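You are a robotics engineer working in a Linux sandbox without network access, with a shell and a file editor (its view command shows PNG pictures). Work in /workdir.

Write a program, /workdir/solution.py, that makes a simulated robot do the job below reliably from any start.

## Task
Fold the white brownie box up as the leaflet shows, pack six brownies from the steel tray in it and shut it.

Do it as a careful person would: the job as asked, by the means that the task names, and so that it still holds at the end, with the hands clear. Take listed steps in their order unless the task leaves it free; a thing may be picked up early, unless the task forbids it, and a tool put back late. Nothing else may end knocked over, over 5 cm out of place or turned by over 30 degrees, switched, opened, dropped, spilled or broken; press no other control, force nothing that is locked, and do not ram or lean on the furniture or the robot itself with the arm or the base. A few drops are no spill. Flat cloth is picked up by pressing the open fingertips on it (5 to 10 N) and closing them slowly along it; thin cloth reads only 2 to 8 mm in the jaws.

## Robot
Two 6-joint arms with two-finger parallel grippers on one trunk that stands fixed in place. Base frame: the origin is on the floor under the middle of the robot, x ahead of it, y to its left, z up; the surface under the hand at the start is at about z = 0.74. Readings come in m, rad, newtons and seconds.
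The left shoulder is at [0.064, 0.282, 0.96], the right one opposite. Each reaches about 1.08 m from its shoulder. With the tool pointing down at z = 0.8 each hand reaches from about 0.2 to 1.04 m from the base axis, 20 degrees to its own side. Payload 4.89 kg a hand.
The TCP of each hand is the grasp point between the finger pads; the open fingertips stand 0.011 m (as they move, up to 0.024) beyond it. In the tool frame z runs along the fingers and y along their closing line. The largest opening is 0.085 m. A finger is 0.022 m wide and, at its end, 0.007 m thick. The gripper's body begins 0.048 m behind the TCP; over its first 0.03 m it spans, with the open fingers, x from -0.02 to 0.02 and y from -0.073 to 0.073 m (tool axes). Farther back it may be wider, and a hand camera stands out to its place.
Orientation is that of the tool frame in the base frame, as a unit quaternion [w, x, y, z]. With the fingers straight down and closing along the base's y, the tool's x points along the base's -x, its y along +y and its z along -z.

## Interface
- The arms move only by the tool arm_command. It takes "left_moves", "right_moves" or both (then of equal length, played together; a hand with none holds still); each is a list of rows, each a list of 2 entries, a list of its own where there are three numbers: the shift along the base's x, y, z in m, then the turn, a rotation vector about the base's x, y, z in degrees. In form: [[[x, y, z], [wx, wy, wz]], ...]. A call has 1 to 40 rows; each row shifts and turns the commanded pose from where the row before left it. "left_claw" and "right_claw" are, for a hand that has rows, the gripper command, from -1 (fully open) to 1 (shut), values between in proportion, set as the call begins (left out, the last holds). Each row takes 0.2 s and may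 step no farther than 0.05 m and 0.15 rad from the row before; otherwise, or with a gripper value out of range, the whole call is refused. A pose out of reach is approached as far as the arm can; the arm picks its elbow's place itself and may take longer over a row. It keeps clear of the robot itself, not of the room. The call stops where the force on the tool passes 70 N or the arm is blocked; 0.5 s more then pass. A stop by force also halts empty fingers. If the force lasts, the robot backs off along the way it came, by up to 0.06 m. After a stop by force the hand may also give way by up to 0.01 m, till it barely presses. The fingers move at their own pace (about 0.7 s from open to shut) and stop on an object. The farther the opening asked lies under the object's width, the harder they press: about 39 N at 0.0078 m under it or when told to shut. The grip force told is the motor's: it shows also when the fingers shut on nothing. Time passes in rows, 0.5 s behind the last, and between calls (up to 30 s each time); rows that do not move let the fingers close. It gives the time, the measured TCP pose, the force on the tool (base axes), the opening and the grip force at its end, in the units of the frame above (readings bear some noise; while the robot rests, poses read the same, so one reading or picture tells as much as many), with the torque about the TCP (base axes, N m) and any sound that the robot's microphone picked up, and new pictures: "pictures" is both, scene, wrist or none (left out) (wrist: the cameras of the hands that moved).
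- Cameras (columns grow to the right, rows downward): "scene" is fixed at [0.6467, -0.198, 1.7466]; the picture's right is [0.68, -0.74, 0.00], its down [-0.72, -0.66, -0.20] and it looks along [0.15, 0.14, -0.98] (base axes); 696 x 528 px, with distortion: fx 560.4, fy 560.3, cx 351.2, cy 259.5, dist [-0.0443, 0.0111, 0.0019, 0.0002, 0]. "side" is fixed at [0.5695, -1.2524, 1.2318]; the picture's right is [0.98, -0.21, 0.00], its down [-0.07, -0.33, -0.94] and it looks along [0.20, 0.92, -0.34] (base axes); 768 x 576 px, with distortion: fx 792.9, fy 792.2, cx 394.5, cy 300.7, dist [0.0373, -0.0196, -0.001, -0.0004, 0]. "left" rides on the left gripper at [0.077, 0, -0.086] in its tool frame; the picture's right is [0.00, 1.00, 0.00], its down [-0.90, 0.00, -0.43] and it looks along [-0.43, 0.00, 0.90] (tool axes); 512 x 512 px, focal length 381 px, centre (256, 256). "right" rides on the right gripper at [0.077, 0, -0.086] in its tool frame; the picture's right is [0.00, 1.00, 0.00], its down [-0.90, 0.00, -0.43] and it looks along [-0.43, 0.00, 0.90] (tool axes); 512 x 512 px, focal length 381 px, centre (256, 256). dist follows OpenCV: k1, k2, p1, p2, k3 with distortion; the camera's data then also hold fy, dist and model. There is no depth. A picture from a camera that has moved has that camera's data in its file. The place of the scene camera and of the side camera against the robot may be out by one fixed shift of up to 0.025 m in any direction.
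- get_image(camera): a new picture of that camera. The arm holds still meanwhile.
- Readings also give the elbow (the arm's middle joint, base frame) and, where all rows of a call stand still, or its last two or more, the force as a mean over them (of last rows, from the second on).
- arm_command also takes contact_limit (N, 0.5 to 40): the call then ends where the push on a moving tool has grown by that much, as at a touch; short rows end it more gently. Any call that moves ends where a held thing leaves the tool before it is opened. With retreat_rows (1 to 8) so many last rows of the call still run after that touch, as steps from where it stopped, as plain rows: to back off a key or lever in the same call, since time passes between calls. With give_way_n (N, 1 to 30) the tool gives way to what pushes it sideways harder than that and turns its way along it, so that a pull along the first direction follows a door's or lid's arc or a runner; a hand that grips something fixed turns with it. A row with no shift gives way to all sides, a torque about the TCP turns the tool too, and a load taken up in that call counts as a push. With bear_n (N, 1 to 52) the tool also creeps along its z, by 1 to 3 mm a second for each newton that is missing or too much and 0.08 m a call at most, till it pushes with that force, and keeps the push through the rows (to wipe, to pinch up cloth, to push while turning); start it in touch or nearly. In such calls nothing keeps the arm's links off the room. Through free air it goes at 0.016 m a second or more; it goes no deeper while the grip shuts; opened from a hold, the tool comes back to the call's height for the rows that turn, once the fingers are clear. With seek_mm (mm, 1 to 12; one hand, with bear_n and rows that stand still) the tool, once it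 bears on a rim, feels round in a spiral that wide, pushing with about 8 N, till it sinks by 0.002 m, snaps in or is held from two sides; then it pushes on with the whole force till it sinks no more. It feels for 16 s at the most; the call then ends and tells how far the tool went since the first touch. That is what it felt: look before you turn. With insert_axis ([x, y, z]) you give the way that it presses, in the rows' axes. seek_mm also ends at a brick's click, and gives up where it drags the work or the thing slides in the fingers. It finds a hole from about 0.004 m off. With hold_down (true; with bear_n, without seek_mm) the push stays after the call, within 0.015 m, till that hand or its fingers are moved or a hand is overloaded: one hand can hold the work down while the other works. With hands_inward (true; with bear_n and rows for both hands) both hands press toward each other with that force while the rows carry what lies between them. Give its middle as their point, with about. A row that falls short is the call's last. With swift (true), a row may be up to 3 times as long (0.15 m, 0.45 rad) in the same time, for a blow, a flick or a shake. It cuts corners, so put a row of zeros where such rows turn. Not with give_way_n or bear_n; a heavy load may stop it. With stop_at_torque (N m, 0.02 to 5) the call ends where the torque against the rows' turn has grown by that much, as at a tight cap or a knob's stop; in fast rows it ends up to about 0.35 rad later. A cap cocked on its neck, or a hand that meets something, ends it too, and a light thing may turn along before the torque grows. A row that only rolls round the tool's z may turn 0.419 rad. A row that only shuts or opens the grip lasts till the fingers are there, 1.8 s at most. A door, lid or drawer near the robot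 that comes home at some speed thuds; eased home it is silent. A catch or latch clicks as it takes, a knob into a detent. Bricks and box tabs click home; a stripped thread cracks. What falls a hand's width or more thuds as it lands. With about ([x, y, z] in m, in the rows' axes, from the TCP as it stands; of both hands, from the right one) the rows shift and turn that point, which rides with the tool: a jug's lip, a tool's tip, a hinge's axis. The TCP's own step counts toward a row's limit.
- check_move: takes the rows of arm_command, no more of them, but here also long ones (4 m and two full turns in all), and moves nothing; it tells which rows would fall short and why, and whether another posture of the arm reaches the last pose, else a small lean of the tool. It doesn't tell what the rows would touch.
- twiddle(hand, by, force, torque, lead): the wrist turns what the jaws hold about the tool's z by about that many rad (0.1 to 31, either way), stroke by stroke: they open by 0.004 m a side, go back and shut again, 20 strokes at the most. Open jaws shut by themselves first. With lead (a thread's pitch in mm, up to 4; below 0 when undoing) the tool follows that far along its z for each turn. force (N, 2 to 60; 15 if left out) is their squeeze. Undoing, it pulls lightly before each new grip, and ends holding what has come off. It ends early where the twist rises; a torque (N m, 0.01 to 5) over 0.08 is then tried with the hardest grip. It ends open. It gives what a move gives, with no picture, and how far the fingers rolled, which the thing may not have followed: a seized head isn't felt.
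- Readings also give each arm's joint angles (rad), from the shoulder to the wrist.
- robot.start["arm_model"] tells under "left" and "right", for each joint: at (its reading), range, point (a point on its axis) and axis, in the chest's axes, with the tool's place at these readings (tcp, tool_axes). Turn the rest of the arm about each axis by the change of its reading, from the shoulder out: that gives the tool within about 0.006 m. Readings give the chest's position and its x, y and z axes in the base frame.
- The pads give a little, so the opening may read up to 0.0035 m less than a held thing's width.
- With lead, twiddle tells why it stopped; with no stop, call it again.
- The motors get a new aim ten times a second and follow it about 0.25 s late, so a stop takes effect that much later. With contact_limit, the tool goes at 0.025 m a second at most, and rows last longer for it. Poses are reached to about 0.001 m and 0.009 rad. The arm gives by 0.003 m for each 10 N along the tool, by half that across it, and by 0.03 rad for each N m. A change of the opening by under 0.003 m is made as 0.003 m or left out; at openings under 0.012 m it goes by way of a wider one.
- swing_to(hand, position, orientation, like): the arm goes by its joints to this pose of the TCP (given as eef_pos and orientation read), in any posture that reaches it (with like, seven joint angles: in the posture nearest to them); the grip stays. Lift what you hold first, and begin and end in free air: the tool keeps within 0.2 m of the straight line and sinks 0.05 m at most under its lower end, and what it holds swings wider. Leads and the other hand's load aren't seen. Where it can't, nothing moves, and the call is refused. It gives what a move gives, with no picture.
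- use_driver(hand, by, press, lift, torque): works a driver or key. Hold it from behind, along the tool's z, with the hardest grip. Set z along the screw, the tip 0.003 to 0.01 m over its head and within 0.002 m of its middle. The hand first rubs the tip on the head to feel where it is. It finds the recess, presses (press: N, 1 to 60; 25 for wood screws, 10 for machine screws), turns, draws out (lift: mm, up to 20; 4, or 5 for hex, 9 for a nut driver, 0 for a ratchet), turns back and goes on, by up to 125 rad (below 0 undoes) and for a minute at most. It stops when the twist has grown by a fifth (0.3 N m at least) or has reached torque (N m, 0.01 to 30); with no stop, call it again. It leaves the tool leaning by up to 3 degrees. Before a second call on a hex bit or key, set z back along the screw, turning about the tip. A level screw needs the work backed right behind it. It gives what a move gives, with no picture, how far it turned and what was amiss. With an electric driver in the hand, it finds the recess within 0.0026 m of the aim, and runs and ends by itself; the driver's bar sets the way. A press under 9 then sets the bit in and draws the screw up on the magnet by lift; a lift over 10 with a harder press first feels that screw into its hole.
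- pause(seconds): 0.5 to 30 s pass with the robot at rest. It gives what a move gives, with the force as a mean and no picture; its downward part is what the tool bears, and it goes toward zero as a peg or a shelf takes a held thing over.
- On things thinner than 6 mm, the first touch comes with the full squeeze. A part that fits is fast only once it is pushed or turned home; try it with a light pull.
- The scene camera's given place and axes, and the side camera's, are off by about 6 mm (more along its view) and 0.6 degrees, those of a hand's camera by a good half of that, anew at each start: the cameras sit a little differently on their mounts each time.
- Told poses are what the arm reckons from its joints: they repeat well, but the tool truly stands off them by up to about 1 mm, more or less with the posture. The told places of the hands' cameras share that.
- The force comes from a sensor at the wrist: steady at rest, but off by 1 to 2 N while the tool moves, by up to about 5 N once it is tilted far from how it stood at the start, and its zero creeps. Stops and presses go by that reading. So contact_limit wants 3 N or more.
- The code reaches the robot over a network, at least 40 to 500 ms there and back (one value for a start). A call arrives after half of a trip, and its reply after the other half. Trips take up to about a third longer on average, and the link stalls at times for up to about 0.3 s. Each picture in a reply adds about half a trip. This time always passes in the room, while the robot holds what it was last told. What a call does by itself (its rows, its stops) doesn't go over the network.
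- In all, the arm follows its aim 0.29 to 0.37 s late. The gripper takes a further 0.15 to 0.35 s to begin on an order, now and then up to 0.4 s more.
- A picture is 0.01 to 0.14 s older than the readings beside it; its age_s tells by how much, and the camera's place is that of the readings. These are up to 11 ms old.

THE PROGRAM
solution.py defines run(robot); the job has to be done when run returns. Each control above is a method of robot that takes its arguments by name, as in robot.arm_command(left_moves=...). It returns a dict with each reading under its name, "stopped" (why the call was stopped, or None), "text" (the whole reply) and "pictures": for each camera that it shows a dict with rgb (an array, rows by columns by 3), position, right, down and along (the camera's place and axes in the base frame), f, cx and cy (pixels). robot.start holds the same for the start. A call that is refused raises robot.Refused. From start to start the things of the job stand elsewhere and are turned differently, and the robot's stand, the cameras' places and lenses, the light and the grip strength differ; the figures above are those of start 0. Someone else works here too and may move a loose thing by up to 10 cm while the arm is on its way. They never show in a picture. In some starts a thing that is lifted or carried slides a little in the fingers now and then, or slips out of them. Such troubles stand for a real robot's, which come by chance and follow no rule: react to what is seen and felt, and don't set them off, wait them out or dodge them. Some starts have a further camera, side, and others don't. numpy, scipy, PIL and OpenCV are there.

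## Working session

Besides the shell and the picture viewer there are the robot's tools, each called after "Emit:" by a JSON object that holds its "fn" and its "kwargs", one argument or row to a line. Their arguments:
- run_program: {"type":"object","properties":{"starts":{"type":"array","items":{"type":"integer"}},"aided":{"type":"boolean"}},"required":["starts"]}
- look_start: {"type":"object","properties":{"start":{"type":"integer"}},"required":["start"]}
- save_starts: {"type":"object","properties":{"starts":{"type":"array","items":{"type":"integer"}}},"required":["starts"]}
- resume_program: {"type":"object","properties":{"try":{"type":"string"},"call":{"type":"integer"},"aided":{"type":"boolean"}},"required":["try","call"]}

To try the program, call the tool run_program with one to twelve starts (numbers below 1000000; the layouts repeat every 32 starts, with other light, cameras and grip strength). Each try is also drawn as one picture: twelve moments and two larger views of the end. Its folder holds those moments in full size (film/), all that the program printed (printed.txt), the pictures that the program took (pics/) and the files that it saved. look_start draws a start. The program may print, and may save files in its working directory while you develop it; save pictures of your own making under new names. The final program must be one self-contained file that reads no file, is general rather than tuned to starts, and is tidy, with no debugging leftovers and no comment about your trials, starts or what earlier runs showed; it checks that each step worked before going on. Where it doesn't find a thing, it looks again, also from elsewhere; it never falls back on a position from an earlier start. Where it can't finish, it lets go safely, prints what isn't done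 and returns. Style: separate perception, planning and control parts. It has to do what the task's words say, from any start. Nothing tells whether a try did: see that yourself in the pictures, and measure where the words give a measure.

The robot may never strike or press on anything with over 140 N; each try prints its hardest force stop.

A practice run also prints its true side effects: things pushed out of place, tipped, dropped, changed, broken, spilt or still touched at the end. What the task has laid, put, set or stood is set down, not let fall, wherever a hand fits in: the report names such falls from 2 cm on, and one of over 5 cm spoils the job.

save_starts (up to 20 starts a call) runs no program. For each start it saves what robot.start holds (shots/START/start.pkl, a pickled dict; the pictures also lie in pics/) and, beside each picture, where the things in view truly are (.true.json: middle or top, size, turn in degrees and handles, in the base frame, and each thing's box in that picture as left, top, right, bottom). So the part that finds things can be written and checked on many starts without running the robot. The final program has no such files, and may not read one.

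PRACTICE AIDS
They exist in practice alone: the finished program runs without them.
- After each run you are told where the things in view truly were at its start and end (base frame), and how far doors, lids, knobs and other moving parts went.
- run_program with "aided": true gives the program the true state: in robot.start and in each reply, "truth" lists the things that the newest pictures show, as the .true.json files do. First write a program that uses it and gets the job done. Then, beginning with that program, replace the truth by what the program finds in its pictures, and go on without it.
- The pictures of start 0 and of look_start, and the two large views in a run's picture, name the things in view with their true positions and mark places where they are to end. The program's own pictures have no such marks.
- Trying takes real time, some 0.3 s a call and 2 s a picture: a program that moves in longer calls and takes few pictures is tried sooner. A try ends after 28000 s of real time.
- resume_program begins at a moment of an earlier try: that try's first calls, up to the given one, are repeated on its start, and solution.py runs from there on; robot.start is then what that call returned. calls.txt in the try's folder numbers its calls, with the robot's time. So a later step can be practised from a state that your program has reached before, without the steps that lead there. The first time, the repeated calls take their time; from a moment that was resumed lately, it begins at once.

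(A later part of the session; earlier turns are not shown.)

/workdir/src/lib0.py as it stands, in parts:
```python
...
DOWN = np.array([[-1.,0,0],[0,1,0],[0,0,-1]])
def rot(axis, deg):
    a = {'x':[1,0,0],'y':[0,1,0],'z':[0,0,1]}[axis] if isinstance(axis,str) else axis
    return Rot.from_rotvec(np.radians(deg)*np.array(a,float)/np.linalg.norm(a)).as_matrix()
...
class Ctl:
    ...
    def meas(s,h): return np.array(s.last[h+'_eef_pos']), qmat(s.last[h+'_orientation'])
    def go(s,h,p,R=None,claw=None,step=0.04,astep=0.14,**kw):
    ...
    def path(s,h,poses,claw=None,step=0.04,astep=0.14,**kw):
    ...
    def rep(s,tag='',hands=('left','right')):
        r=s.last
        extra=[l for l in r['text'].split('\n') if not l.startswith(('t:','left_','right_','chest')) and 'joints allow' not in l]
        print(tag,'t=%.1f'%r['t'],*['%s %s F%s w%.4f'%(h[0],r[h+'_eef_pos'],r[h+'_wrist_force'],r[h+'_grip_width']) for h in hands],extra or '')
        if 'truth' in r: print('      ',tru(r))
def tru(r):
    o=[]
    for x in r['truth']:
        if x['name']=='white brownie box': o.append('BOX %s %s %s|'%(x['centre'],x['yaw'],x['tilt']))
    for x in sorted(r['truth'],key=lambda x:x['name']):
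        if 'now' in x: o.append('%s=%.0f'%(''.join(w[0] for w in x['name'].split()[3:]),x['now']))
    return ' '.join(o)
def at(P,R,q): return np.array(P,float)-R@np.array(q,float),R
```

View /workdir/view/a.png

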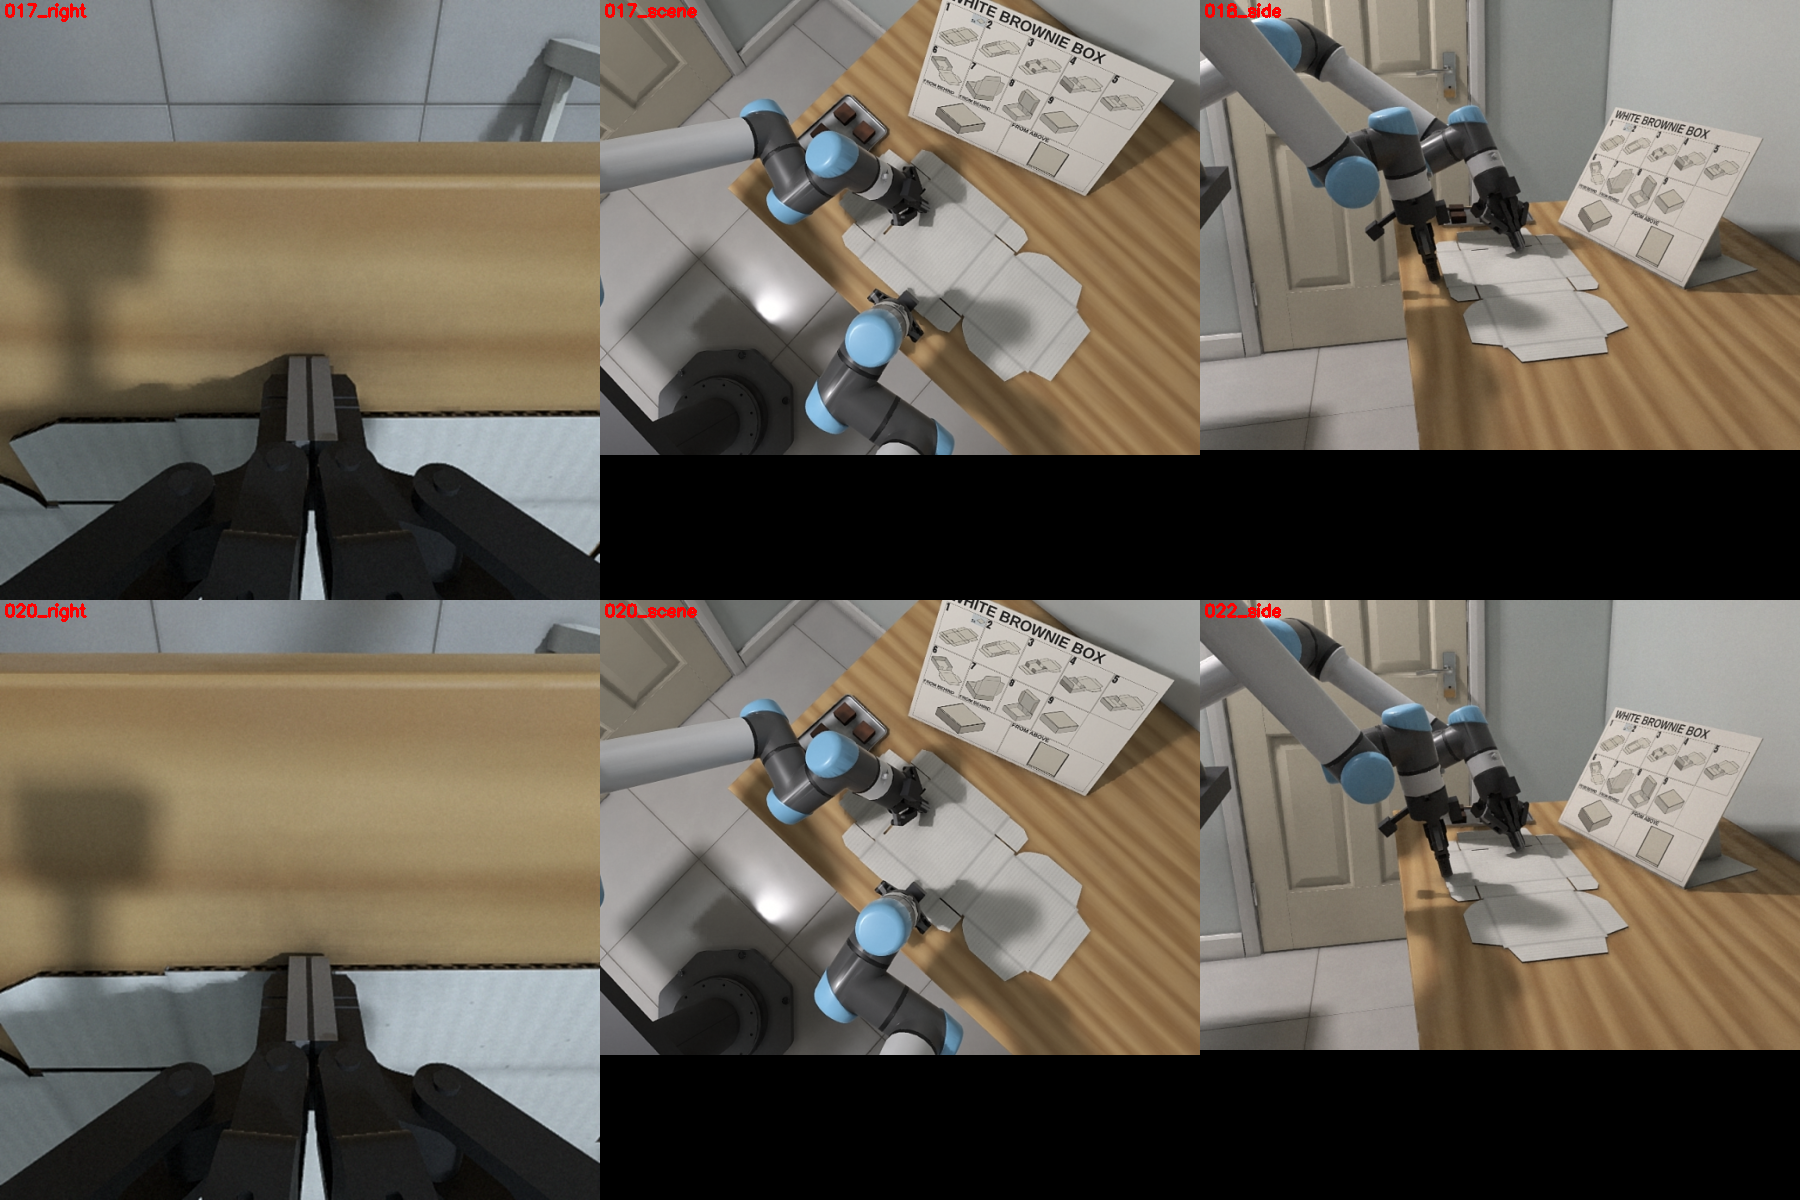

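```bash
cd /workdir; cat src/lib0.py > solution.py; cat >> solution.py <<'E'
def run(robot):
    c=Ctl(robot)
    c.go('right',[0.65,-0.3,0.85],DOWN,claw=1)
    RL=rot('z',-60)@rot('y',-35)@DOWN
    c.path('left',[at([0.85,-0.10,0.85],RL,[0,0,.024]),at([0.85,-0.10,0.755],RL,[0,0,.024])],claw=1)
    c.path('left',[at([0.85,-0.10,0.735],RL,[0,0,.024])],step=0.001,contact_limit=5); c.rep('L down')
    c.go('left',c.meas('left')[0]-[0,0,0.004]); c.rep('L press')
    R=DOWN
    q=[-0.011,0,0.024]
    c.path('right',[at([0.668,-0.18,0.80],R,q),at([0.668,-0.18,0.745],R,q)])
    c.path('right',[at([0.668,-0.18,0.735],R,q)],step=0.001,contact_limit=3); c.rep('R touch')
    p=c.meas('right')[0]+[0,0,0.0006]
    c.go('right',p); c.rep('up')
    c.go('right',p+[0.02,0,0],step=0.001,contact_limit=3,pictures='both'); c.rep('edge')
    p=c.meas('right')[0]
    def arc(a,r): return p+[0.052-r*np.cos(np.radians(a)),0,r*np.sin(np.radians(a))]
    for a in (0,5,10,20,30,45):
        c.go('right',arc(a,0.051),step=0.003); c.rep('arc%d'%a)
    print('   ',tru(robot.get_image(camera='side')))
    for a in (60,90,105,120,135,150):
        c.go('right',arc(a-15,0.04),step=0.005); c.rep('arc%d'%(a-15),['right'])
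        c.go('right',arc(a,0.04),step=0.005); c.rep('arc%d'%a,['right'])
        c.path('right',[(arc(a-k,0.04),R) for k in (10,20,30,40,50)],step=0.005); c.rep('back',['right'])
        c.last=robot.pause(seconds=3); c.rep('wait',['right'])
    print('   ',tru(robot.get_image(camera='side')))
    c.last=robot.pause(seconds=30); c.rep('wait',['right'])
E
cat > tools/p.sh <<'E'
#!/bin/bash
d=$(ls -d /workdir/runs/*/ | tail -1); echo $d; sed -e 's/\["stopped in row.*/STOPPED/' $d/printed.txt | grep -v '^STOP' | cut -c1-${1:-260}
E
chmod +x tools/p.sh
```

```text
(no output)
```

Emit:
{"fn": "run_program", "kwargs": {
  "starts": [0],
  "aided": true
}}

```text
start 0: the program ran to its end; ended at 120 s after 41 calls; force stops 0; side effects: brownie box is still touched; picture: runs/005_start0/film.png
truly, at the start (base frame, m): white brownie box middle [0.817, -0.154, 0.741], turned -179.0 degrees; brownie middle [0.82, 0.176, 0.753], turned -90.0 degrees; white brownie box inside top [0.817, -0.155, 0.743], turned -179.0 degrees; brownie middle [0.888, 0.173, 0.753], turned -93.0 degrees; brownie middle [0.752, 0.18, 0.753], turned -96.0 degrees; brownie middle [0.817, 0.116, 0.753], turned -96.0 degrees; brownie middle [0.749, 0.12, 0.753], turned -93.0 degrees; brownie middle [0.885, 0.113, 0.753], turned -90.0 degrees; white brownie box right back ear middle [0.705, -0.272, 0.741], turned to 0.0 degrees (shut 90.0, open 0.0); white brownie box right side middle [0.704, -0.155, 0.741], turned to 0.0 degrees (shut 90.0, open 0.0); white brownie box right lid wing middle [0.717, -0.389, 0.741], turned to 0.0 degrees (shut 90.0, open 0.0); white brownie box back wall middle [0.818, -0.272, 0.741], turned to -0.0 degrees (shut 90.0, open 0.0);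 steel tray middle [0.818, 0.146, 0.745], turned -93.0 degrees; white brownie box right front ear middle [0.703, -0.037, 0.741], turned to -0.0 degrees (shut 90.0, open 0.0); white brownie box lid middle [0.82, -0.385, 0.741], turned to 0.0 degrees (shut 90.0, open 0.0); white brownie box front wall middle [0.816, -0.035, 0.741], turned to -0.0 degrees (shut 90.0, open 0.0)
truly, at the end (base frame, m): white brownie box middle [0.831, -0.154, 0.742], turned -180.0 degrees; brownie middle [0.82, 0.176, 0.753], turned -90.0 degrees; white brownie box inside top [0.831, -0.156, 0.743], turned -180.0 degrees; brownie middle [0.888, 0.173, 0.753], turned -93.0 degrees; brownie middle [0.752, 0.18, 0.753], turned -96.0 degrees; brownie middle [0.817, 0.116, 0.753], turned -96.0 degrees; brownie middle [0.749, 0.12, 0.753], turned -93.0 degrees; brownie middle [0.885, 0.113, 0.753], turned -90.0 degrees; white brownie box front wall middle [0.831, -0.036, 0.741], turned to -0.0 degrees (shut 90.0, open 0.0); white brownie box right side middle [0.718, -0.154, 0.742], turned to 0.0 degrees (shut 90.0, open 0.0); white brownie box wall top middle [0.831, -0.006, 0.741], turned to -0.0 degrees (shut 90.0, open 0.0); white brownie box right back ear middle [0.719, -0.272, 0.742], turned to -0.0 degrees (shut 90.0, open 0.0); white brownie box inner wall middle [0.831, 0.024, 0.741], turned to 0.0 degrees (shut 90.0, open 0.0); white brownie box left front ear middle [0.944, -0.036, 0.741], turned to 0.0 degrees (shut 90.0, open 0.0); white brownie box left side middle [0.944, -0.153, 0.741], turned to -0.0 degrees (shut 90.0, open 0.0); white brownie box right front ear middle [0.718, -0.037, 0.742], turned to -0.0 degrees (shut 90.0, open 0.0)
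truly, parts that move: white brownie box right back ear turns from 90 (shut) to 0 (open) degrees: 0 at the start, 0 to 0 on the way, -0 at the end; white brownie box right side turns from 90 (shut) to 0 (open) degrees: 0 at the start, 0 to 0 on the way, 0 at the end; white brownie box right lid wing turns from 90 (shut) to 0 (open) degrees: 0 at the start, 0 to 0 on the way, 0 at the end; white brownie box back wall turns from 90 (shut) to 0 (open) degrees: -0 at the start, -0 to -0 on the way, -0 at the end; white brownie box right front ear turns from 90 (shut) to 0 (open) degrees: -0 at the start, -0 to -0 on the way, -0 at the end; white brownie box lid turns from 90 (shut) to 0 (open) degrees: 0 at the start, 0 to 0 on the way, 0 at the end; white brownie box front wall turns from 90 (shut) to 0 (open) degrees: -0 at the start, -0 to -0 on the way, -0 at the end; white brownie box lid flap turns from 90 (shut) to 0 (open) degrees: 0 at the start, 0 to 0 on the way, 0 at the end
w=0 iw=-0 lfe=0 ls=0 rbe=0 rfe=0 rs=0 wt=-0
back t=55.1 r [0.7095, -0.1793, 0.7961] F[0.1, 0.1, -0.1] w0.0000 
       BOX [0.831, -0.154, 0.742] -180.0 0| fw=0 iw=-0 lfe=0 ls=0 rbe=0 rfe=0 rs=0 wt=-0
wait t=58.8 r [0.7095, -0.1794, 0.796] F[0.1, 0.0, 0.0] w0.0000 
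       BOX [0.831, -0.154, 0.741] -180.0 0| fw=0 iw=-0 lfe=0 ls=0 rbe=0 rfe=0 rs=0 wt=-0
arc105 t=61.0 r [0.7423, -0.1802, 0.8016] F[-0.6, 0.0, -0.2] w0.0000 
       BOX [0.831, -0.154, 0.742] -180.0 0| fw=0 iw=-0 lfe=0 ls=0 rbe=0 rfe=0 rs=0 wt=-0
arc120 t=62.4 r [0.7519, -0.1798, 0.7976] F[-0.1, 0.3, 0.4] w0.0000 
       BOX [0.831, -0.154, 0.742] -180.0 0| bw=-0 fw=0 iw=-0 lfe=0 ls=0 rbe=0 rs=0 wt=-0
back t=65.2 r [0.7182, -0.1801, 0.8013] F[0.2, 0.0, 0.0] w0.0000 
       BOX [0.831, -0.154, 0.741] -180.0 0| fw=0 iw=-0 lfe=0 ls=0 rbe=0 rfe=0 rs=0 wt=-0
wait t=68.9 r [0.7182, -0.1801, 0.8012] F[-0.1, -0.1, 0.2] w0.0000 
       BOX [0.831, -0.154, 0.741] -180.0 0| fw=0 iw=-0 lfe=0 ls=-0 rbe=0 rfe=0 rs=0 wt=-0
arc120 t=71.1 r [0.7519, -0.1799, 0.7981] F[-0.3, 0.1, 0.2] w0.0000 
       BOX [0.831, -0.154, 0.742] -180.0 0| bw=-0 fw=0 iw=-0 lfe=0 ls=-0 rbe=0 rs=0 wt=-0
arc135 t=72.5 r [0.7599, -0.1799, 0.7923] F[-0.2, -0.4, 0.2] w0.0000 
       BOX [0.831, -0.154, 0.741] -180.0 0| bw=-0 fw=0 iw=-0 lfe=0 ls=-0 rbe=0 rs=0 wt=-0
back t=75.3 r [0.7282, -0.1796, 0.8034] F[0.0, 0.1, 0.0] w0.0000 
       BOX [0.831, -0.154, 0.741] -180.0 0| fw=0 iw=-0 lfe=0 ls=0 rbe=0 rfe=0 rs=0 wt=-0
wait t=79.0 r [0.7282, -0.1796, 0.8034] F[-0.1, 0.1, -0.1] w0.0000 
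       BOX [0.831, -0.154, 0.741] -180.0 0| fw=0 iw=-0 lfe=0 ls=0 rbe=0 rfe=0 rs=0 wt=-0
arc135 t=81.2 r [0.7597, -0.1796, 0.7911] F[-0.5, 0.0, -0.1] w0.0000 
       BOX [0.831, -0.154, 0.742] -180.0 0| bw=-0 fw=0 iw=-0 lfe=0 ls=0 rbe=0 rs=0 wt=-0
arc150 t=82.6 r [0.7666, -0.1801, 0.7829] F[-0.5, -0.1, 0.2] w0.0000 
       BOX [0.831, -0.154, 0.742] -180.0 0| bw=-0 fw=0 iw=-0 lfe=0 ls=-0 rbe=0 rs=0 wt=-0
back t=85.4 r [0.7385, -0.1801, 0.8029] F[-0.2, -0.2, -0.2] w0.0000 
       BOX [0.831, -0.154, 0.742] -180.0 0| fw=0 iw=-0 lfe=0 ls=-0 rbe=0 rfe=0 rs=0 wt=-0
wait t=89.1 r [0.7386, -0.1801, 0.8027] F[0.1, -0.1, -0.2] w0.0000 
       BOX [0.831, -0.154, 0.742] -180.0 0| fw=0 iw=-0 lfe=0 ls=-0 rbe=-0 rfe=0 rs=0 wt=-0
    BOX [0.831, -0.154, 0.742] -180.0 0| fw=0 iw=-0 lfe=0 ls=-0 rbe=-0 rfe=0 rs=0 wt=-0
wait t=119.9 r [0.7385, -0.1801, 0.8027] F[0.1, 0.0, -0.1] w0.0000 
       BOX [0.831, -0.154, 0.742] -180.0 0| fw=-0 iw=0 lfe=0 ls=-0 rbe=-0 rfe=-0 rs=0 wt=-0
```

```bash
cd /workdir; tools/p.sh | head -64
```

```text
/workdir/runs/005_start0/
L down t=8.5 l [0.8437, -0.0882, 0.768] F[-0.9, 0.5, 1.2] w0.0000 r [0.6505, -0.2993, 0.8495] F[-0.2, -0.1, -0.1] w0.0000 STOPPED
       BOX [0.817, -0.154, 0.741] -179.0 0| fw=0 iw=-0 lfe=0 ls=-0 rbe=0 rfe=0 rlw=0 wt=-0
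L press t=9.5 l [0.8436, -0.0882, 0.7678] F[-3.0, 1.4, 7.0] w0.0000 r [0.6503, -0.2992, 0.8496] F[-0.3, -0.2, -0.2] w0.0000 
       BOX [0.817, -0.154, 0.741] -179.0 0| fw=0 iw=-0 lfe=0 ls=0 rbe=0 rfe=0 rlw=0 wt=-0
R touch t=14.0 l [0.8436, -0.0882, 0.768] F[-1.1, 0.7, 1.8] w0.0000 r [0.657, -0.1791, 0.7641] F[0.1, 0.0, 0.5] w0.0000 STOPPED
       BOX [0.817, -0.154, 0.741] -179.0 0| fw=0 iw=-0 lfe=0 ls=0 rbe=0 rfe=0 rs=-0 wt=-0
up t=15.0 l [0.8436, -0.0882, 0.768] F[-1.0, 0.7, 1.5] w0.0000 r [0.657, -0.1791, 0.7641] F[0.2, 0.3, 0.0] w0.0000 
       BOX [0.817, -0.154, 0.741] -179.0 0| fw=0 iw=-0 lfe=0 ls=0 rbe=0 rfe=0 rs=-0 wt=-0
edge t=20.0 l [0.8436, -0.0881, 0.7681] F[-1.5, 1.1, 2.1] w0.0000 r [0.6784, -0.1795, 0.7646] F[-0.9, -0.3, 0.1] w0.0000 
       BOX [0.829, -0.154, 0.741] -180.0 0| fw=0 iw=-0 lfe=0 ls=0 rbe=0 rfe=0 rs=-0 wt=-0
arc0 t=21.2 l [0.8436, -0.0881, 0.768] F[-1.0, 0.9, 1.1] w0.0000 r [0.6809, -0.1795, 0.7648] F[-1.1, 0.1, 0.3] w0.0000 
       BOX [0.831, -0.154, 0.742] -180.0 0| fw=0 iw=-0 lfe=0 ls=0 rbe=0 rfe=0 rs=-0 wt=-0
arc5 t=22.4 l [0.8436, -0.0881, 0.768] F[-0.8, 0.7, 1.5] w0.0000 r [0.6812, -0.1796, 0.7683] F[0.1, 0.1, -0.4] w0.0000 
       BOX [0.831, -0.154, 0.741] -180.0 0| fw=0 iw=-0 lfe=0 ls=0 rbe=0 rfe=0 rs=0 wt=-0
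arc10 t=23.6 l [0.8436, -0.0881, 0.768] F[-0.9, 0.8, 1.0] w0.0000 r [0.6816, -0.1804, 0.773] F[-0.3, -0.2, 0.2] w0.0000 
       BOX [0.831, -0.154, 0.742] -180.0 0| fw=0 iw=-0 lfe=0 ls=0 rbe=0 rfe=0 rs=0 wt=-0
arc20 t=25.0 l [0.8436, -0.0881, 0.768] F[-1.4, 0.6, 1.3] w0.0000 r [0.6837, -0.1795, 0.7818] F[0.3, -0.1, -0.4] w0.0000 
       BOX [0.831, -0.154, 0.741] -180.0 0| fw=0 iw=-0 lfe=0 ls=0 rbe=0 rfe=0 rs=0 wt=-0
arc30 t=26.4 l [0.8436, -0.0881, 0.768] F[-1.2, 0.9, 1.2] w0.0000 r [0.6881, -0.1795, 0.7896] F[-0.1, -0.3, -0.2] w0.0000 
       BOX [0.831, -0.154, 0.742] -180.0 0| fw=0 iw=-0 lfe=0 ls=0 rbe=0 rfe=0 rs=0 wt=-0
arc45 t=28.2 l [0.8436, -0.0881, 0.768] F[-1.0, 0.8, 1.5] w0.0000 r [0.696, -0.1799, 0.8006] F[-0.5, 0.0, -0.4] w0.0000 
       BOX [0.831, -0.154, 0.741] -180.0 0| fw=0 iw=-0 lfe=0 ls=0 rbe=0 rfe=0 rs=0 wt=-0
    BOX [0.831, -0.154, 0.741] -180.0 0| fw=0 iw=-0 lfe=0 ls=0 rbe=0 rfe=0 rs=0 wt=-0
arc45 t=29.9 r [0.7039, -0.1797, 0.7927] F[0.0, 0.2, 0.2] w0.0000 
       BOX [0.831, -0.154, 0.742] -180.0 0| fw=0 iw=-0 lfe=0 ls=0 rbe=0 rfe=0 rs=0 wt=-0
arc60 t=31.3 r [0.7123, -0.1799, 0.7986] F[-0.1, 0.3, 0.0] w0.0000 
       BOX [0.831, -0.154, 0.741] -180.0 0| fw=0 iw=-0 lfe=0 ls=0 rbe=0 rfe=0 rs=0 wt=-0
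back t=34.2 r [0.6924, -0.1797, 0.7707] F[0.0, 0.0, -0.1] w0.0000 
       BOX [0.831, -0.154, 0.741] -180.0 0| fw=0 iw=-0 lfe=0 ls=0 rbe=0 rfe=0 rs=0 wt=-0
wait t=37.9 r [0.6925, -0.1797, 0.7708] F[0.1, 0.1, 0.3] w0.0000 
       BOX [0.831, -0.154, 0.741] -180.0 0| fw=0 iw=-0 lfe=0 ls=0 rbe=0 rfe=0 rs=0 wt=-0
arc75 t=40.5 r [0.7213, -0.1803, 0.8021] F[-0.3, -0.3, -0.3] w0.0000 
       BOX [0.831, -0.154, 0.741] -180.0 0| fw=0 iw=-0 lfe=0 ls=0 rbe=0 rfe=0 rs=0 wt=-0
arc90 t=42.0 r [0.7315, -0.18, 0.8037] F[0.1, 0.2, 0.1] w0.0000 
       BOX [0.831, -0.154, 0.742] -180.0 0| fw=0 iw=-0 lfe=0 ls=0 rbe=0 rfe=0 rs=0 wt=-0
back t=44.8 r [0.7013, -0.1794, 0.79] F[-0.4, 0.0, -0.1] w0.0000 
       BOX [0.831, -0.154, 0.741] -180.0 0| fw=0 iw=-0 lfe=0 ls=0 rbe=0 rfe=0 rs=0 wt=-0
wait t=48.6 r [0.7013, -0.1795, 0.79] F[-0.4, 0.1, -0.1] w0.0000 
       BOX [0.831, -0.154, 0.741] -180.0 0| fw=0 iw=-0 lfe=0 ls=0 rbe=0 rfe=0 rs=0 wt=-0
arc90 t=50.9 r [0.7318, -0.1801, 0.8031] F[-0.1, 0.0, 0.0] w0.0000 
       BOX [0.831, -0.154, 0.742] -180.0 0| fw=0 iw=-0 lfe=0 ls=0 rbe=0 rfe=0 rs=0 wt=-0
arc105 t=52.3 r [0.7421, -0.1801, 0.8014] F[-0.5, 0.0, 0.1] w0.0000 
       BOX [0.831, -0.154, 0.742] -180.0 0| fw=0 iw=-0 lfe=0 ls=0 rbe=0 rfe=0 rs=0 wt=-0
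back t=55.1 r [0.7095, -0.1793, 0.7961] F[0.1, 0.1, -0.1] w0.0000 
       BOX [0.831, -0.154, 0.742] -180.0 0| fw=0 iw=-0 lfe=0 ls=0 rbe=0 rfe=0 rs=0 wt=-0
wait t=58.8 r [0.7095, -0.1794, 0.796] F[0.1, 0.0, 0.0] w0.0000 
       BOX [0.831, -0.154, 0.741] -180.0 0| fw=0 iw=-0 lfe=0 ls=0 rbe=0 rfe=0 rs=0 wt=-0
arc105 t=61.0 r [0.7423, -0.1802, 0.8016] F[-0.6, 0.0, -0.2] w0.0000 
       BOX [0.831, -0.154, 0.742] -180.0 0| fw=0 iw=-0 lfe=0 ls=0 rbe=0 rfe=0 rs=0 wt=-0
arc120 t=62.4 r [0.7519, -0.1798, 0.7976] F[-0.1, 0.3, 0.4] w0.0000 
       BOX [0.831, -0.154, 0.742] -180.0 0| bw=-0 fw=0 iw=-0 lfe=0 ls=0 rbe=0 rs=0 wt=-0
back t=65.2 r [0.7182, -0.1801, 0.8013] F[0.2, 0.0, 0.0] w0.0000 
       BOX [0.831, -0.154, 0.741] -180.0 0| fw=0 iw=-0 lfe=0 ls=0 rbe=0 rfe=0 rs=0 wt=-0
wait t=68.9 r [0.7182, -0.1801, 0.8012] F[-0.1, -0.1, 0.2] w0.0000 
       BOX [0.831, -0.154, 0.741] -180.0 0| fw=0 iw=-0 lfe=0 ls=-0 rbe=0 rfe=0 rs=0 wt=-0
arc120 t=71.1 r [0.7519, -0.1799, 0.7981] F[-0.3, 0.1, 0.2] w0.0000 
       BOX [0.831, -0.154, 0.742] -180.0 0| bw=-0 fw=0 iw=-0 lfe=0 ls=-0 rbe=0 rs=0 wt=-0
arc135 t=72.5 r [0.7599, -0.1799, 0.7923] F[-0.2, -0.4, 0.2] w0.0000 
       BOX [0.831, -0.154, 0.741] -180.0 0| bw=-0 fw=0 iw=-0 lfe=0 ls=-0 rbe=0 rs=0 wt=-0
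back t=75.3 r [0.7282, -0.1796, 0.8034] F[0.0, 0.1, 0.0] w0.0000 
       BOX [0.831, -0.154, 0.741] -180.0 0| fw=0 iw=-0 lfe=0 ls=0 rbe=0 rfe=0 rs=0 wt=-0
wait t=79.0 r [0.7282, -0.1796, 0.8034] F[-0.1, 0.1, -0.1] w0.0000 
       BOX [0.831, -0.154, 0.741] -180.0 0| fw=0 iw=-0 lfe=0 ls=0 rbe=0 rfe=0 rs=0 wt=-0
```

```bash
cd /workdir; cat >> src/lib0.py <<'E'
_log=open('log.txt','w'); _t0=time.time()
import builtins
def print(*a): builtins.print(*a,file=_log,flush=True)
def still(c,h,n=3,**kw):
    c.last=c.robot.arm_command(**{h+'_moves':[[[0,0,0],[0,0,0]]]*n},**kw); c.cmd[h]=c.meas(h); return c.last
E
sed -i 's/printed.txt/log.txt/' tools/p.sh
python3 - <<'E'
s=open('/workdir/src/lib0.py').read()
s=s.replace("for h in hands],extra or '')\n        if 'truth' in r: print('      ',tru(r))","for h in hands],tru(r) if 'truth' in r else '',extra or '')")
open('/workdir/src/lib0.py','w').write(s)
E
cat src/lib0.py > solution.py; cat >> solution.py <<'E'
def run(robot):
    c=Ctl(robot)
    c.go('right',[0.65,-0.3,0.85],DOWN,claw=1)
    RL=rot('z',-60)@rot('y',-35)@DOWN
    c.path('left',[at([0.85,-0.10,0.85],RL,[0,0,.024]),at([0.85,-0.10,0.752],RL,[0,0,.024])],claw=1)
    still(c,'left',bear_n=25,hold_down=True); c.rep('L press'); print(c.last['text'])
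    R=DOWN
    q=[-0.011,0,0.024]
    c.path('right',[at([0.668,-0.18,0.80],R,q),at([0.668,-0.18,0.745],R,q)])
    c.path('right',[at([0.668,-0.18,0.735],R,q)],step=0.001,contact_limit=3); c.rep('R touch')
    p=c.meas('right')[0]+[0,0,0.0006]
    c.go('right',p)
    c.go('right',p+[0.02,0,0],step=0.001,contact_limit=3); c.rep('edge')
    p=c.meas('right')[0]
    def arc(a,r): return p+[0.052-r*np.cos(np.radians(a)),0,r*np.sin(np.radians(a))]
    for a in (0,5,10,20,30,45):
        c.go('right',arc(a,0.051),step=0.003); c.rep('arc%d'%a)
    robot.get_image(camera='side')
    for a in (60,90,120,150):
        c.go('right',arc(a-15,0.04),step=0.005)
        c.go('right',arc(a,0.04),step=0.005); c.rep('arc%d'%a,['right'])
        c.path('right',[(arc(a-k,0.04),R) for k in (10,20,30,40,50)],step=0.005); c.rep('back',['right'])
    robot.get_image(camera='side')
    c.last=robot.pause(seconds=10); c.rep('wait',['right'])
    print(time.time()-_t0)
E
```

```text
(no output)
```

Emit:
{"fn": "run_program", "kwargs": {
  "starts": [0],
  "aided": true
}}

```text
start 0: the program ran to its end; ended at 64 s after 28 calls; force stops 0; side effects: brownie box is still touched; picture: runs/006_start0/film.png
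truly, at the start (base frame, m): white brownie box middle [0.817, -0.154, 0.741], turned -179.0 degrees; brownie middle [0.82, 0.176, 0.753], turned -90.0 degrees; white brownie box inside top [0.817, -0.155, 0.743], turned -179.0 degrees; brownie middle [0.888, 0.173, 0.753], turned -93.0 degrees; brownie middle [0.752, 0.18, 0.753], turned -96.0 degrees; brownie middle [0.817, 0.116, 0.753], turned -96.0 degrees; brownie middle [0.749, 0.12, 0.753], turned -93.0 degrees; brownie middle [0.885, 0.113, 0.753], turned -90.0 degrees; white brownie box right back ear middle [0.705, -0.272, 0.741], turned to 0.0 degrees (shut 90.0, open 0.0); white brownie box right side middle [0.704, -0.155, 0.741], turned to 0.0 degrees (shut 90.0, open 0.0); white brownie box right lid wing middle [0.717, -0.389, 0.741], turned to 0.0 degrees (shut 90.0, open 0.0); white brownie box back wall middle [0.818, -0.272, 0.741], turned to -0.0 degrees (shut 90.0, open 0.0); steel tray middle [0.818, 0.146, 0.745], turned -93.0 degrees; white brownie box right front ear middle [0.703, -0.037, 0.741], turned to -0.0 degrees (shut 90.0, open 0.0); white brownie box lid middle [0.82, -0.385, 0.741], turned to 0.0 degrees (shut 90.0, open 0.0); white brownie box front wall middle [0.816, -0.035, 0.741], turned to -0.0 degrees (shut 90.0, open 0.0)
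truly, at the end (base frame, m): white brownie box middle [0.824, -0.161, 0.741], turned -180.0 degrees; brownie middle [0.82, 0.176, 0.753], turned -90.0 degrees; white brownie box inside top [0.824, -0.162, 0.743], turned -180.0 degrees; brownie middle [0.888, 0.173, 0.753], turned -93.0 degrees; brownie middle [0.752, 0.18, 0.753], turned -96.0 degrees; brownie middle [0.817, 0.116, 0.753], turned -96.0 degrees; brownie middle [0.749, 0.12, 0.753], turned -93.0 degrees; brownie middle [0.885, 0.113, 0.753], turned -90.0 degrees; white brownie box right side middle [0.71, -0.161, 0.742], turned to 1.2 degrees (shut 90.0, open 0.0); white brownie box front wall middle [0.823, -0.042, 0.742], turned to 0.0 degrees (shut 90.0, open 0.0); white brownie box wall top middle [0.823, -0.012, 0.742], turned to -0.0 degrees (shut 90.0, open 0.0); white brownie box left front ear middle [0.936, -0.042, 0.742], turned to 0.0 degrees (shut 90.0, open 0.0); white brownie box left side middle [0.937, -0.16, 0.742], turned to 0.0 degrees (shut 90.0, open 0.0); white brownie box right back ear middle [0.711, -0.279, 0.742], turned to 0.0 degrees (shut 90.0, open 0.0); white brownie box inner wall middle [0.823, 0.017, 0.742], turned to -0.0 degrees (shut 90.0, open 0.0); white brownie box back wall middle [0.824, -0.279, 0.741], turned to 0.0 degrees (shut 90.0, open 0.0)
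truly, parts that move: white brownie box right back ear turns from 90 (shut) to 0 (open) degrees: 0 at the start, 0 to 0 on the way, 0 at the end; white brownie box right side turns from 90 (shut) to 0 (open) degrees: 0 at the start, 0 to 1.7 on the way, 1.2 at the end; white brownie box right lid wing turns from 90 (shut) to 0 (open) degrees: 0 at the start, 0 to 0 on the way, 0 at the end; white brownie box back wall turns from 90 (shut) to 0 (open) degrees: -0 at the start, -0 to -0 on the way, 0 at the end; white brownie box right front ear turns from 90 (shut) to 0 (open) degrees: -0 at the start, -0 to -0 on the way, 0 at the end; white brownie box lid turns from 90 (shut) to 0 (open) degrees: 0 at the start, 0 to 0 on the way, 0 at the end; white brownie box front wall turns from 90 (shut) to 0 (open) degrees: -0 at the start, -0 to -0 on the way, 0 at the end; white brownie box lid flap turns from 90 (shut) to 0 (open) degrees: 0 at the start, 0 to 0 on the way, 0 at the end
```

```bash
cd /workdir; tools/p.sh 400 | grep -v '^\(left_\|right_\|chest\)'
```

```text
/workdir/runs/006_start0/
L press t=6.8 l [0.8477, -0.0938, 0.7678] F[-5.0, 4.6, 11.4] w0.0000 r [0.6501, -0.2994, 0.8502] F[-0.1, -0.3, -0.5] w0.0000 BOX [0.82, -0.157, 0.741] -180.0 0| fw=0 iw=-0 lfe=0 ls=0 rbe=0 rfe=0 rs=0 wt=-0 
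t: 6.8
left joints allow a turn about the tool's z of: [2.443, -3.665]
R touch t=11.5 l [0.85, -0.0963, 0.7673] F[-7.0, 8.6, 21.4] w0.0000 r [0.6566, -0.1792, 0.764] F[1.1, -0.2, 1.7] w0.0000 BOX [0.822, -0.159, 0.741] -180.0 0| fw=0 iw=-0 lfe=0 ls=0 rbe=0 rfe=0 rs=0 wt=-0 STOPPED
edge t=16.8 l [0.8503, -0.0966, 0.7673] F[-5.3, 7.4, 20.9] w0.0000 r [0.6718, -0.1795, 0.764] F[-0.3, 0.1, 0.1] w0.0000 BOX [0.823, -0.159, 0.741] -180.0 0| fw=0 iw=-0 lfe=0 ls=0 rbe=0 rfe=0 rs=-0 wt=-0 STOPPED
arc0 t=18.8 l [0.8502, -0.0968, 0.7675] F[-5.4, 7.3, 23.0] w0.0000 r [0.6724, -0.1794, 0.7646] F[-4.0, -0.3, 1.3] w0.0000 BOX [0.823, -0.16, 0.741] -180.0 0| fw=0 iw=-0 lfe=0 ls=0 rbe=0 rfe=0 rs=-0 wt=-0 
arc5 t=20.0 l [0.8505, -0.097, 0.7675] F[-5.7, 7.5, 22.6] w0.0000 r [0.6732, -0.1797, 0.768] F[-2.6, -0.2, -0.2] w0.0000 BOX [0.823, -0.16, 0.741] -180.0 0| fw=0 iw=-0 lfe=0 ls=0 rbe=0 rfe=0 rs=2 wt=-0 
arc10 t=21.2 l [0.8506, -0.0971, 0.7675] F[-5.8, 7.4, 22.8] w0.0000 r [0.6744, -0.1794, 0.7728] F[-0.2, 0.2, -0.5] w0.0000 BOX [0.823, -0.16, 0.741] -180.0 0| fw=0 iw=-0 lfe=0 ls=0 rbe=0 rfe=0 rs=1 wt=-0 
arc20 t=22.7 l [0.8506, -0.0971, 0.7675] F[-5.5, 7.2, 22.7] w0.0000 r [0.6768, -0.1792, 0.7815] F[0.1, 0.2, -0.5] w0.0000 BOX [0.823, -0.16, 0.741] -180.0 0| fw=0 iw=-0 lfe=0 ls=0 rbe=0 rfe=0 rs=1 wt=-0 
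arc30 t=24.1 l [0.8506, -0.0971, 0.7675] F[-5.4, 7.3, 22.3] w0.0000 r [0.6806, -0.1797, 0.7893] F[0.1, -0.1, 0.1] w0.0000 BOX [0.823, -0.16, 0.741] -180.0 0| fw=0 iw=-0 lfe=0 ls=0 rbe=0 rfe=0 rs=1 wt=-0 
arc45 t=25.9 l [0.8506, -0.0972, 0.7675] F[-5.2, 7.0, 22.2] w0.0000 r [0.6891, -0.1795, 0.7998] F[-0.2, 0.2, -0.3] w0.0000 BOX [0.823, -0.16, 0.741] -180.0 0| fw=0 iw=-0 lfe=0 ls=0 rbe=0 rfe=0 rs=1 wt=-0 
arc60 t=29.0 r [0.7048, -0.1796, 0.7986] F[0.0, 0.0, -0.2] w0.0000 BOX [0.823, -0.16, 0.741] -180.0 0| fw=0 iw=-0 lfe=0 ls=0 rbe=0 rfe=0 rs=1 wt=-0 
back t=31.8 r [0.6859, -0.1793, 0.7705] F[0.4, -0.2, 0.2] w0.0000 BOX [0.823, -0.16, 0.741] -180.0 0| fw=0 iw=-0 lfe=0 ls=0 rbe=0 rfe=0 rs=1 wt=-0 
arc90 t=35.9 r [0.7246, -0.1791, 0.8035] F[-0.3, 0.2, -0.1] w0.0000 BOX [0.823, -0.16, 0.741] -180.0 0| fw=0 iw=-0 lfe=0 ls=0 rbe=0 rfe=0 rs=1 wt=-0 
back t=38.8 r [0.6934, -0.1793, 0.789] F[0.3, 0.0, -0.4] w0.0000 BOX [0.823, -0.16, 0.741] -180.0 0| fw=0 iw=-0 lfe=0 ls=0 rbe=0 rfe=0 rs=1 wt=-0 
arc120 t=43.1 r [0.745, -0.1796, 0.7982] F[0.0, -0.3, -0.2] w0.0000 BOX [0.823, -0.16, 0.741] -180.0 0| bw=0 fw=0 iw=-0 lfe=0 ls=0 rbe=0 rs=1 wt=-0 
back t=45.9 r [0.7112, -0.179, 0.8011] F[0.0, 0.3, 0.0] w0.0000 BOX [0.823, -0.16, 0.741] -180.0 0| fw=0 iw=-0 lfe=0 ls=0 rbe=0 rfe=0 rs=1 wt=-0 
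arc150 t=50.0 r [0.7593, -0.1794, 0.7835] F[-0.1, -0.2, 0.0] w0.0000 BOX [0.823, -0.16, 0.741] -180.0 0| bw=0 fw=0 iw=-0 lfe=0 ls=0 rbe=0 rs=1 wt=-0 
back t=52.8 r [0.7319, -0.1797, 0.8031] F[0.1, 0.2, -0.1] w0.0000 BOX [0.824, -0.16, 0.741] -180.0 0| bw=0 fw=0 iw=-0 lfe=0 ls=0 rbe=0 rs=1 wt=-0 
wait t=63.6 r [0.732, -0.1797, 0.803] F[0.0, 0.2, -0.1] w0.0000 BOX [0.824, -0.161, 0.741] -180.0 0| bw=0 fw=0 iw=-0 lfe=0 ls=0 rbe=0 rs=1 wt=-0 
113.21047234535217
```

```bash
cd /workdir; python3 - <<'E'
s=open('/workdir/src/lib0.py').read()
s=s.replace("if 'now' in x: o.append","if 'now' in x and abs(x['now'])>0.6: o.append")
open('/workdir/src/lib0.py','w').write(s)
E
cat src/lib0.py > solution.py; cat >> solution.py <<'E'
def ang(c,n): return [x['now'] for x in c.last['truth'] if x['name']=='white brownie box '+n][0]
def run(robot):
    c=Ctl(robot)
    c.go('right',[0.65,-0.3,0.85],DOWN,claw=1)
    RL=rot('z',-60)@rot('y',-35)@DOWN
    c.path('left',[at([0.85,-0.10,0.85],RL,[0,0,.024]),at([0.85,-0.10,0.751],RL,[0,0,.024])],claw=1)
    try: still(c,'left',6,bear_n=35,hold_down=True,insert_axis=[0,0,-1])
    except robot.Refused as e:
        print(e); still(c,'left',6,bear_n=35,hold_down=True)
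    c.rep('L press')
    R=DOWN
    q=[-0.011,0,0.024]
    for pre in (0.002,0.003,0.004):
        c.path('right',[at([0.668,-0.18,0.77],R,q),at([0.668,-0.18,0.743],R,q)])
        c.path('right',[at([0.668,-0.18,0.735],R,q)],step=0.001,contact_limit=3)
        p=c.meas('right')[0]+[0,0,0.0004]
        c.go('right',p)
        c.go('right',p+[0.03,0,0],step=0.0015,contact_limit=3); c.rep('edge')
        p=c.meas('right')[0]
        def arc(a,r): return p+[0.052-r*np.cos(np.radians(a)),0,r*np.sin(np.radians(a))]
        for a in (0,2,5,10):
            c.go('right',arc(a,0.052-pre),step=0.001); c.rep('arc%d'%a,['right'])
        if ang(c,'right side')>6: break
    else: return
    for a in (20,30,45):
        c.go('right',arc(a,0.052-pre),step=0.002); c.rep('arc%d'%a,['right'])
    robot.get_image(camera='side')
    for a in (60,90,120,150):
        c.go('right',arc(a-15,0.04),step=0.005)
        c.go('right',arc(a,0.04),step=0.005); c.rep('arc%d'%a,['right'])
        c.path('right',[(arc(a-k,0.04),R) for k in (10,20,30,40,50)],step=0.005); c.rep('back',['right'])
    robot.get_image(camera='side')
    c.last=robot.pause(seconds=5); c.rep('wait')
    print(time.time()-_t0)
E
```

```text
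(no output)
```

Emit:
{"fn": "run_program", "kwargs": {
  "starts": [0],
  "aided": true
}}

```text
start 0: the program ran to its end; ended at 74 s after 37 calls; force stops 0; side effects: brownie box is still touched; picture: runs/007_start0/film.png
truly, at the start (base frame, m): white brownie box middle [0.817, -0.154, 0.741], turned -179.0 degrees; brownie middle [0.82, 0.176, 0.753], turned -90.0 degrees; white brownie box inside top [0.817, -0.155, 0.743], turned -179.0 degrees; brownie middle [0.888, 0.173, 0.753], turned -93.0 degrees; brownie middle [0.752, 0.18, 0.753], turned -96.0 degrees; brownie middle [0.817, 0.116, 0.753], turned -96.0 degrees; brownie middle [0.749, 0.12, 0.753], turned -93.0 degrees; brownie middle [0.885, 0.113, 0.753], turned -90.0 degrees; white brownie box right back ear middle [0.705, -0.272, 0.741], turned to 0.0 degrees (shut 90.0, open 0.0); white brownie box right side middle [0.704, -0.155, 0.741], turned to 0.0 degrees (shut 90.0, open 0.0); white brownie box right lid wing middle [0.717, -0.389, 0.741], turned to 0.0 degrees (shut 90.0, open 0.0); white brownie box back wall middle [0.818, -0.272, 0.741], turned to -0.0 degrees (shut 90.0, open 0.0); steel tray middle [0.818, 0.146, 0.745], turned -93.0 degrees; white brownie box right front ear middle [0.703, -0.037, 0.741], turned to -0.0 degrees (shut 90.0, open 0.0); white brownie box lid middle [0.82, -0.385, 0.741], turned to 0.0 degrees (shut 90.0, open 0.0); white brownie box front wall middle [0.816, -0.035, 0.741], turned to -0.0 degrees (shut 90.0, open 0.0)
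truly, at the end (base frame, m): white brownie box middle [0.82, -0.154, 0.741], turned -179.0 degrees; brownie middle [0.82, 0.176, 0.753], turned -90.0 degrees; white brownie box inside top [0.82, -0.156, 0.743], turned -179.0 degrees; brownie middle [0.888, 0.173, 0.753], turned -93.0 degrees; brownie middle [0.752, 0.18, 0.753], turned -96.0 degrees; brownie middle [0.817, 0.116, 0.753], turned -96.0 degrees; brownie middle [0.749, 0.12, 0.753], turned -93.0 degrees; brownie middle [0.885, 0.113, 0.753], turned -90.0 degrees; white brownie box front wall middle [0.818, -0.036, 0.742], turned to 0.0 degrees (shut 90.0, open 0.0); white brownie box right side middle [0.707, -0.156, 0.742], turned to 0.1 degrees (shut 90.0, open 0.0); white brownie box wall top middle [0.817, -0.006, 0.742], turned to -0.0 degrees (shut 90.0, open 0.0); white brownie box left front ear middle [0.931, -0.035, 0.742], turned to 0.0 degrees (shut 90.0, open 0.0); white brownie box left side middle [0.933, -0.152, 0.742], turned to 0.0 degrees (shut 90.0, open 0.0); white brownie box right back ear middle [0.709, -0.274, 0.742], turned to 0.0 degrees (shut 90.0, open 0.0); white brownie box inner wall middle [0.817, 0.023, 0.742], turned to -0.0 degrees (shut 90.0, open 0.0); white brownie box back wall middle [0.822, -0.272, 0.741], turned to 0.0 degrees (shut 90.0, open 0.0)
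truly, parts that move: white brownie box right back ear turns from 90 (shut) to 0 (open) degrees: 0 at the start, 0 to 0 on the way, 0 at the end; white brownie box right side turns from 90 (shut) to 0 (open) degrees: 0 at the start, 0 to 7.7 on the way, 0.1 at the end; white brownie box right lid wing turns from 90 (shut) to 0 (open) degrees: 0 at the start, 0 to 0 on the way, 0 at the end; white brownie box back wall turns from 90 (shut) to 0 (open) degrees: -0 at the start, -0 to -0 on the way, 0 at the end; white brownie box right front ear turns from 90 (shut) to 0 (open) degrees: -0 at the start, -0 to -0 on the way, 0 at the end; white brownie box lid turns from 90 (shut) to 0 (open) degrees: 0 at the start, 0 to 0 on the way, 0 at the end; white brownie box front wall turns from 90 (shut) to 0 (open) degrees: -0 at the start, -0 to -0 on the way, 0 at the end; white brownie box lid flap turns from 90 (shut) to 0 (open) degrees: 0 at the start, 0 to 0 on the way, 0 at the end
```

```bash
cd /workdir; tools/p.sh 400 | grep -v '^\(left_\|right_\|chest\)'
```

```text
/workdir/runs/007_start0/
L press t=7.4 l [0.8432, -0.088, 0.7674] F[-9.7, 3.9, 34.6] w0.0000 r [0.6495, -0.2996, 0.8508] F[0.0, 0.1, -0.4] w0.0000 BOX [0.818, -0.154, 0.741] -179.0 0| 
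edge t=15.9 l [0.8434, -0.088, 0.7674] F[-8.9, 3.1, 34.4] w0.0000 r [0.6676, -0.1802, 0.7639] F[-2.6, 0.1, 1.3] w0.0000 BOX [0.818, -0.154, 0.741] -179.0 0| STOPPED
arc0 t=17.3 r [0.6679, -0.1803, 0.7641] F[-6.2, -0.4, 0.1] w0.0000 BOX [0.818, -0.154, 0.741] -179.0 0| 
arc2 t=18.5 r [0.6681, -0.1803, 0.7649] F[-4.7, -1.7, -1.0] w0.0000 BOX [0.818, -0.154, 0.741] -179.0 0| rs=1 
arc5 t=19.9 r [0.6683, -0.1807, 0.768] F[-5.2, -0.9, -1.2] w0.0000 BOX [0.818, -0.154, 0.741] -179.0 0| rs=4 
arc10 t=21.7 r [0.6706, -0.1801, 0.7734] F[-0.1, 0.0, -0.2] w0.0000 BOX [0.818, -0.154, 0.741] -179.0 0| rs=1 
edge t=28.9 l [0.8439, -0.0882, 0.7675] F[-7.5, 3.1, 34.2] w0.0000 r [0.6683, -0.1803, 0.7642] F[-0.5, 0.3, -0.1] w0.0000 BOX [0.818, -0.154, 0.741] -179.0 0| STOPPED
arc0 t=30.6 r [0.6692, -0.1798, 0.764] F[-8.5, -0.8, 2.4] w0.0000 BOX [0.819, -0.154, 0.741] -179.0 0| 
arc2 t=31.8 r [0.6691, -0.18, 0.7649] F[-5.7, -0.3, -0.4] w0.0000 BOX [0.819, -0.154, 0.741] -179.0 0| rs=1 
arc5 t=33.3 r [0.6695, -0.1802, 0.7674] F[-5.1, -0.2, -1.2] w0.0000 BOX [0.819, -0.154, 0.741] -179.0 0| rs=4 
arc10 t=35.1 r [0.6701, -0.1801, 0.7711] F[-7.5, -2.0, -2.1] w0.0000 BOX [0.819, -0.154, 0.741] -179.0 0| rs=8 
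arc20 t=36.9 r [0.6744, -0.1798, 0.7813] F[-0.3, 0.3, -0.1] w0.0000 BOX [0.82, -0.154, 0.741] -179.0 0| 
arc30 t=38.7 r [0.6779, -0.1799, 0.7891] F[-0.1, 0.2, -0.2] w0.0000 BOX [0.82, -0.154, 0.741] -179.0 0| 
arc45 t=41.0 r [0.6856, -0.1799, 0.799] F[-0.3, 0.0, -0.2] w0.0000 BOX [0.82, -0.154, 0.741] -179.0 0| 
arc60 t=43.9 r [0.7, -0.1799, 0.7986] F[0.1, -0.1, -0.1] w0.0000 BOX [0.82, -0.154, 0.741] -179.0 0| 
back t=46.7 r [0.6803, -0.1798, 0.7708] F[0.1, 0.0, 0.3] w0.0000 BOX [0.82, -0.154, 0.741] -179.0 0| 
arc90 t=50.7 r [0.7198, -0.18, 0.8034] F[0.0, 0.4, 0.3] w0.0000 BOX [0.82, -0.154, 0.741] -179.0 0| 
back t=53.5 r [0.6885, -0.1796, 0.7893] F[0.1, 0.4, -0.2] w0.0000 BOX [0.82, -0.154, 0.741] -179.0 0| 
arc120 t=57.9 r [0.7399, -0.1797, 0.7977] F[-0.3, 0.2, 0.1] w0.0000 BOX [0.82, -0.154, 0.741] -179.0 0| 
back t=60.7 r [0.7061, -0.1796, 0.8007] F[-0.4, 0.1, -0.1] w0.0000 BOX [0.82, -0.154, 0.741] -179.0 0| 
arc150 t=64.7 r [0.7548, -0.1799, 0.7838] F[-0.2, -0.1, 0.2] w0.0000 BOX [0.82, -0.154, 0.741] -179.0 0| 
back t=67.6 r [0.7268, -0.1796, 0.8031] F[-0.6, 0.4, 0.1] w0.0000 BOX [0.82, -0.154, 0.741] -179.0 0| 
wait t=73.6 l [0.8449, -0.0883, 0.7673] F[-3.9, 1.9, 33.5] w0.0000 r [0.7266, -0.1796, 0.803] F[-0.5, 0.4, 0.4] w0.0000 BOX [0.82, -0.154, 0.741] -179.0 0| 
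140.49531197547913
```

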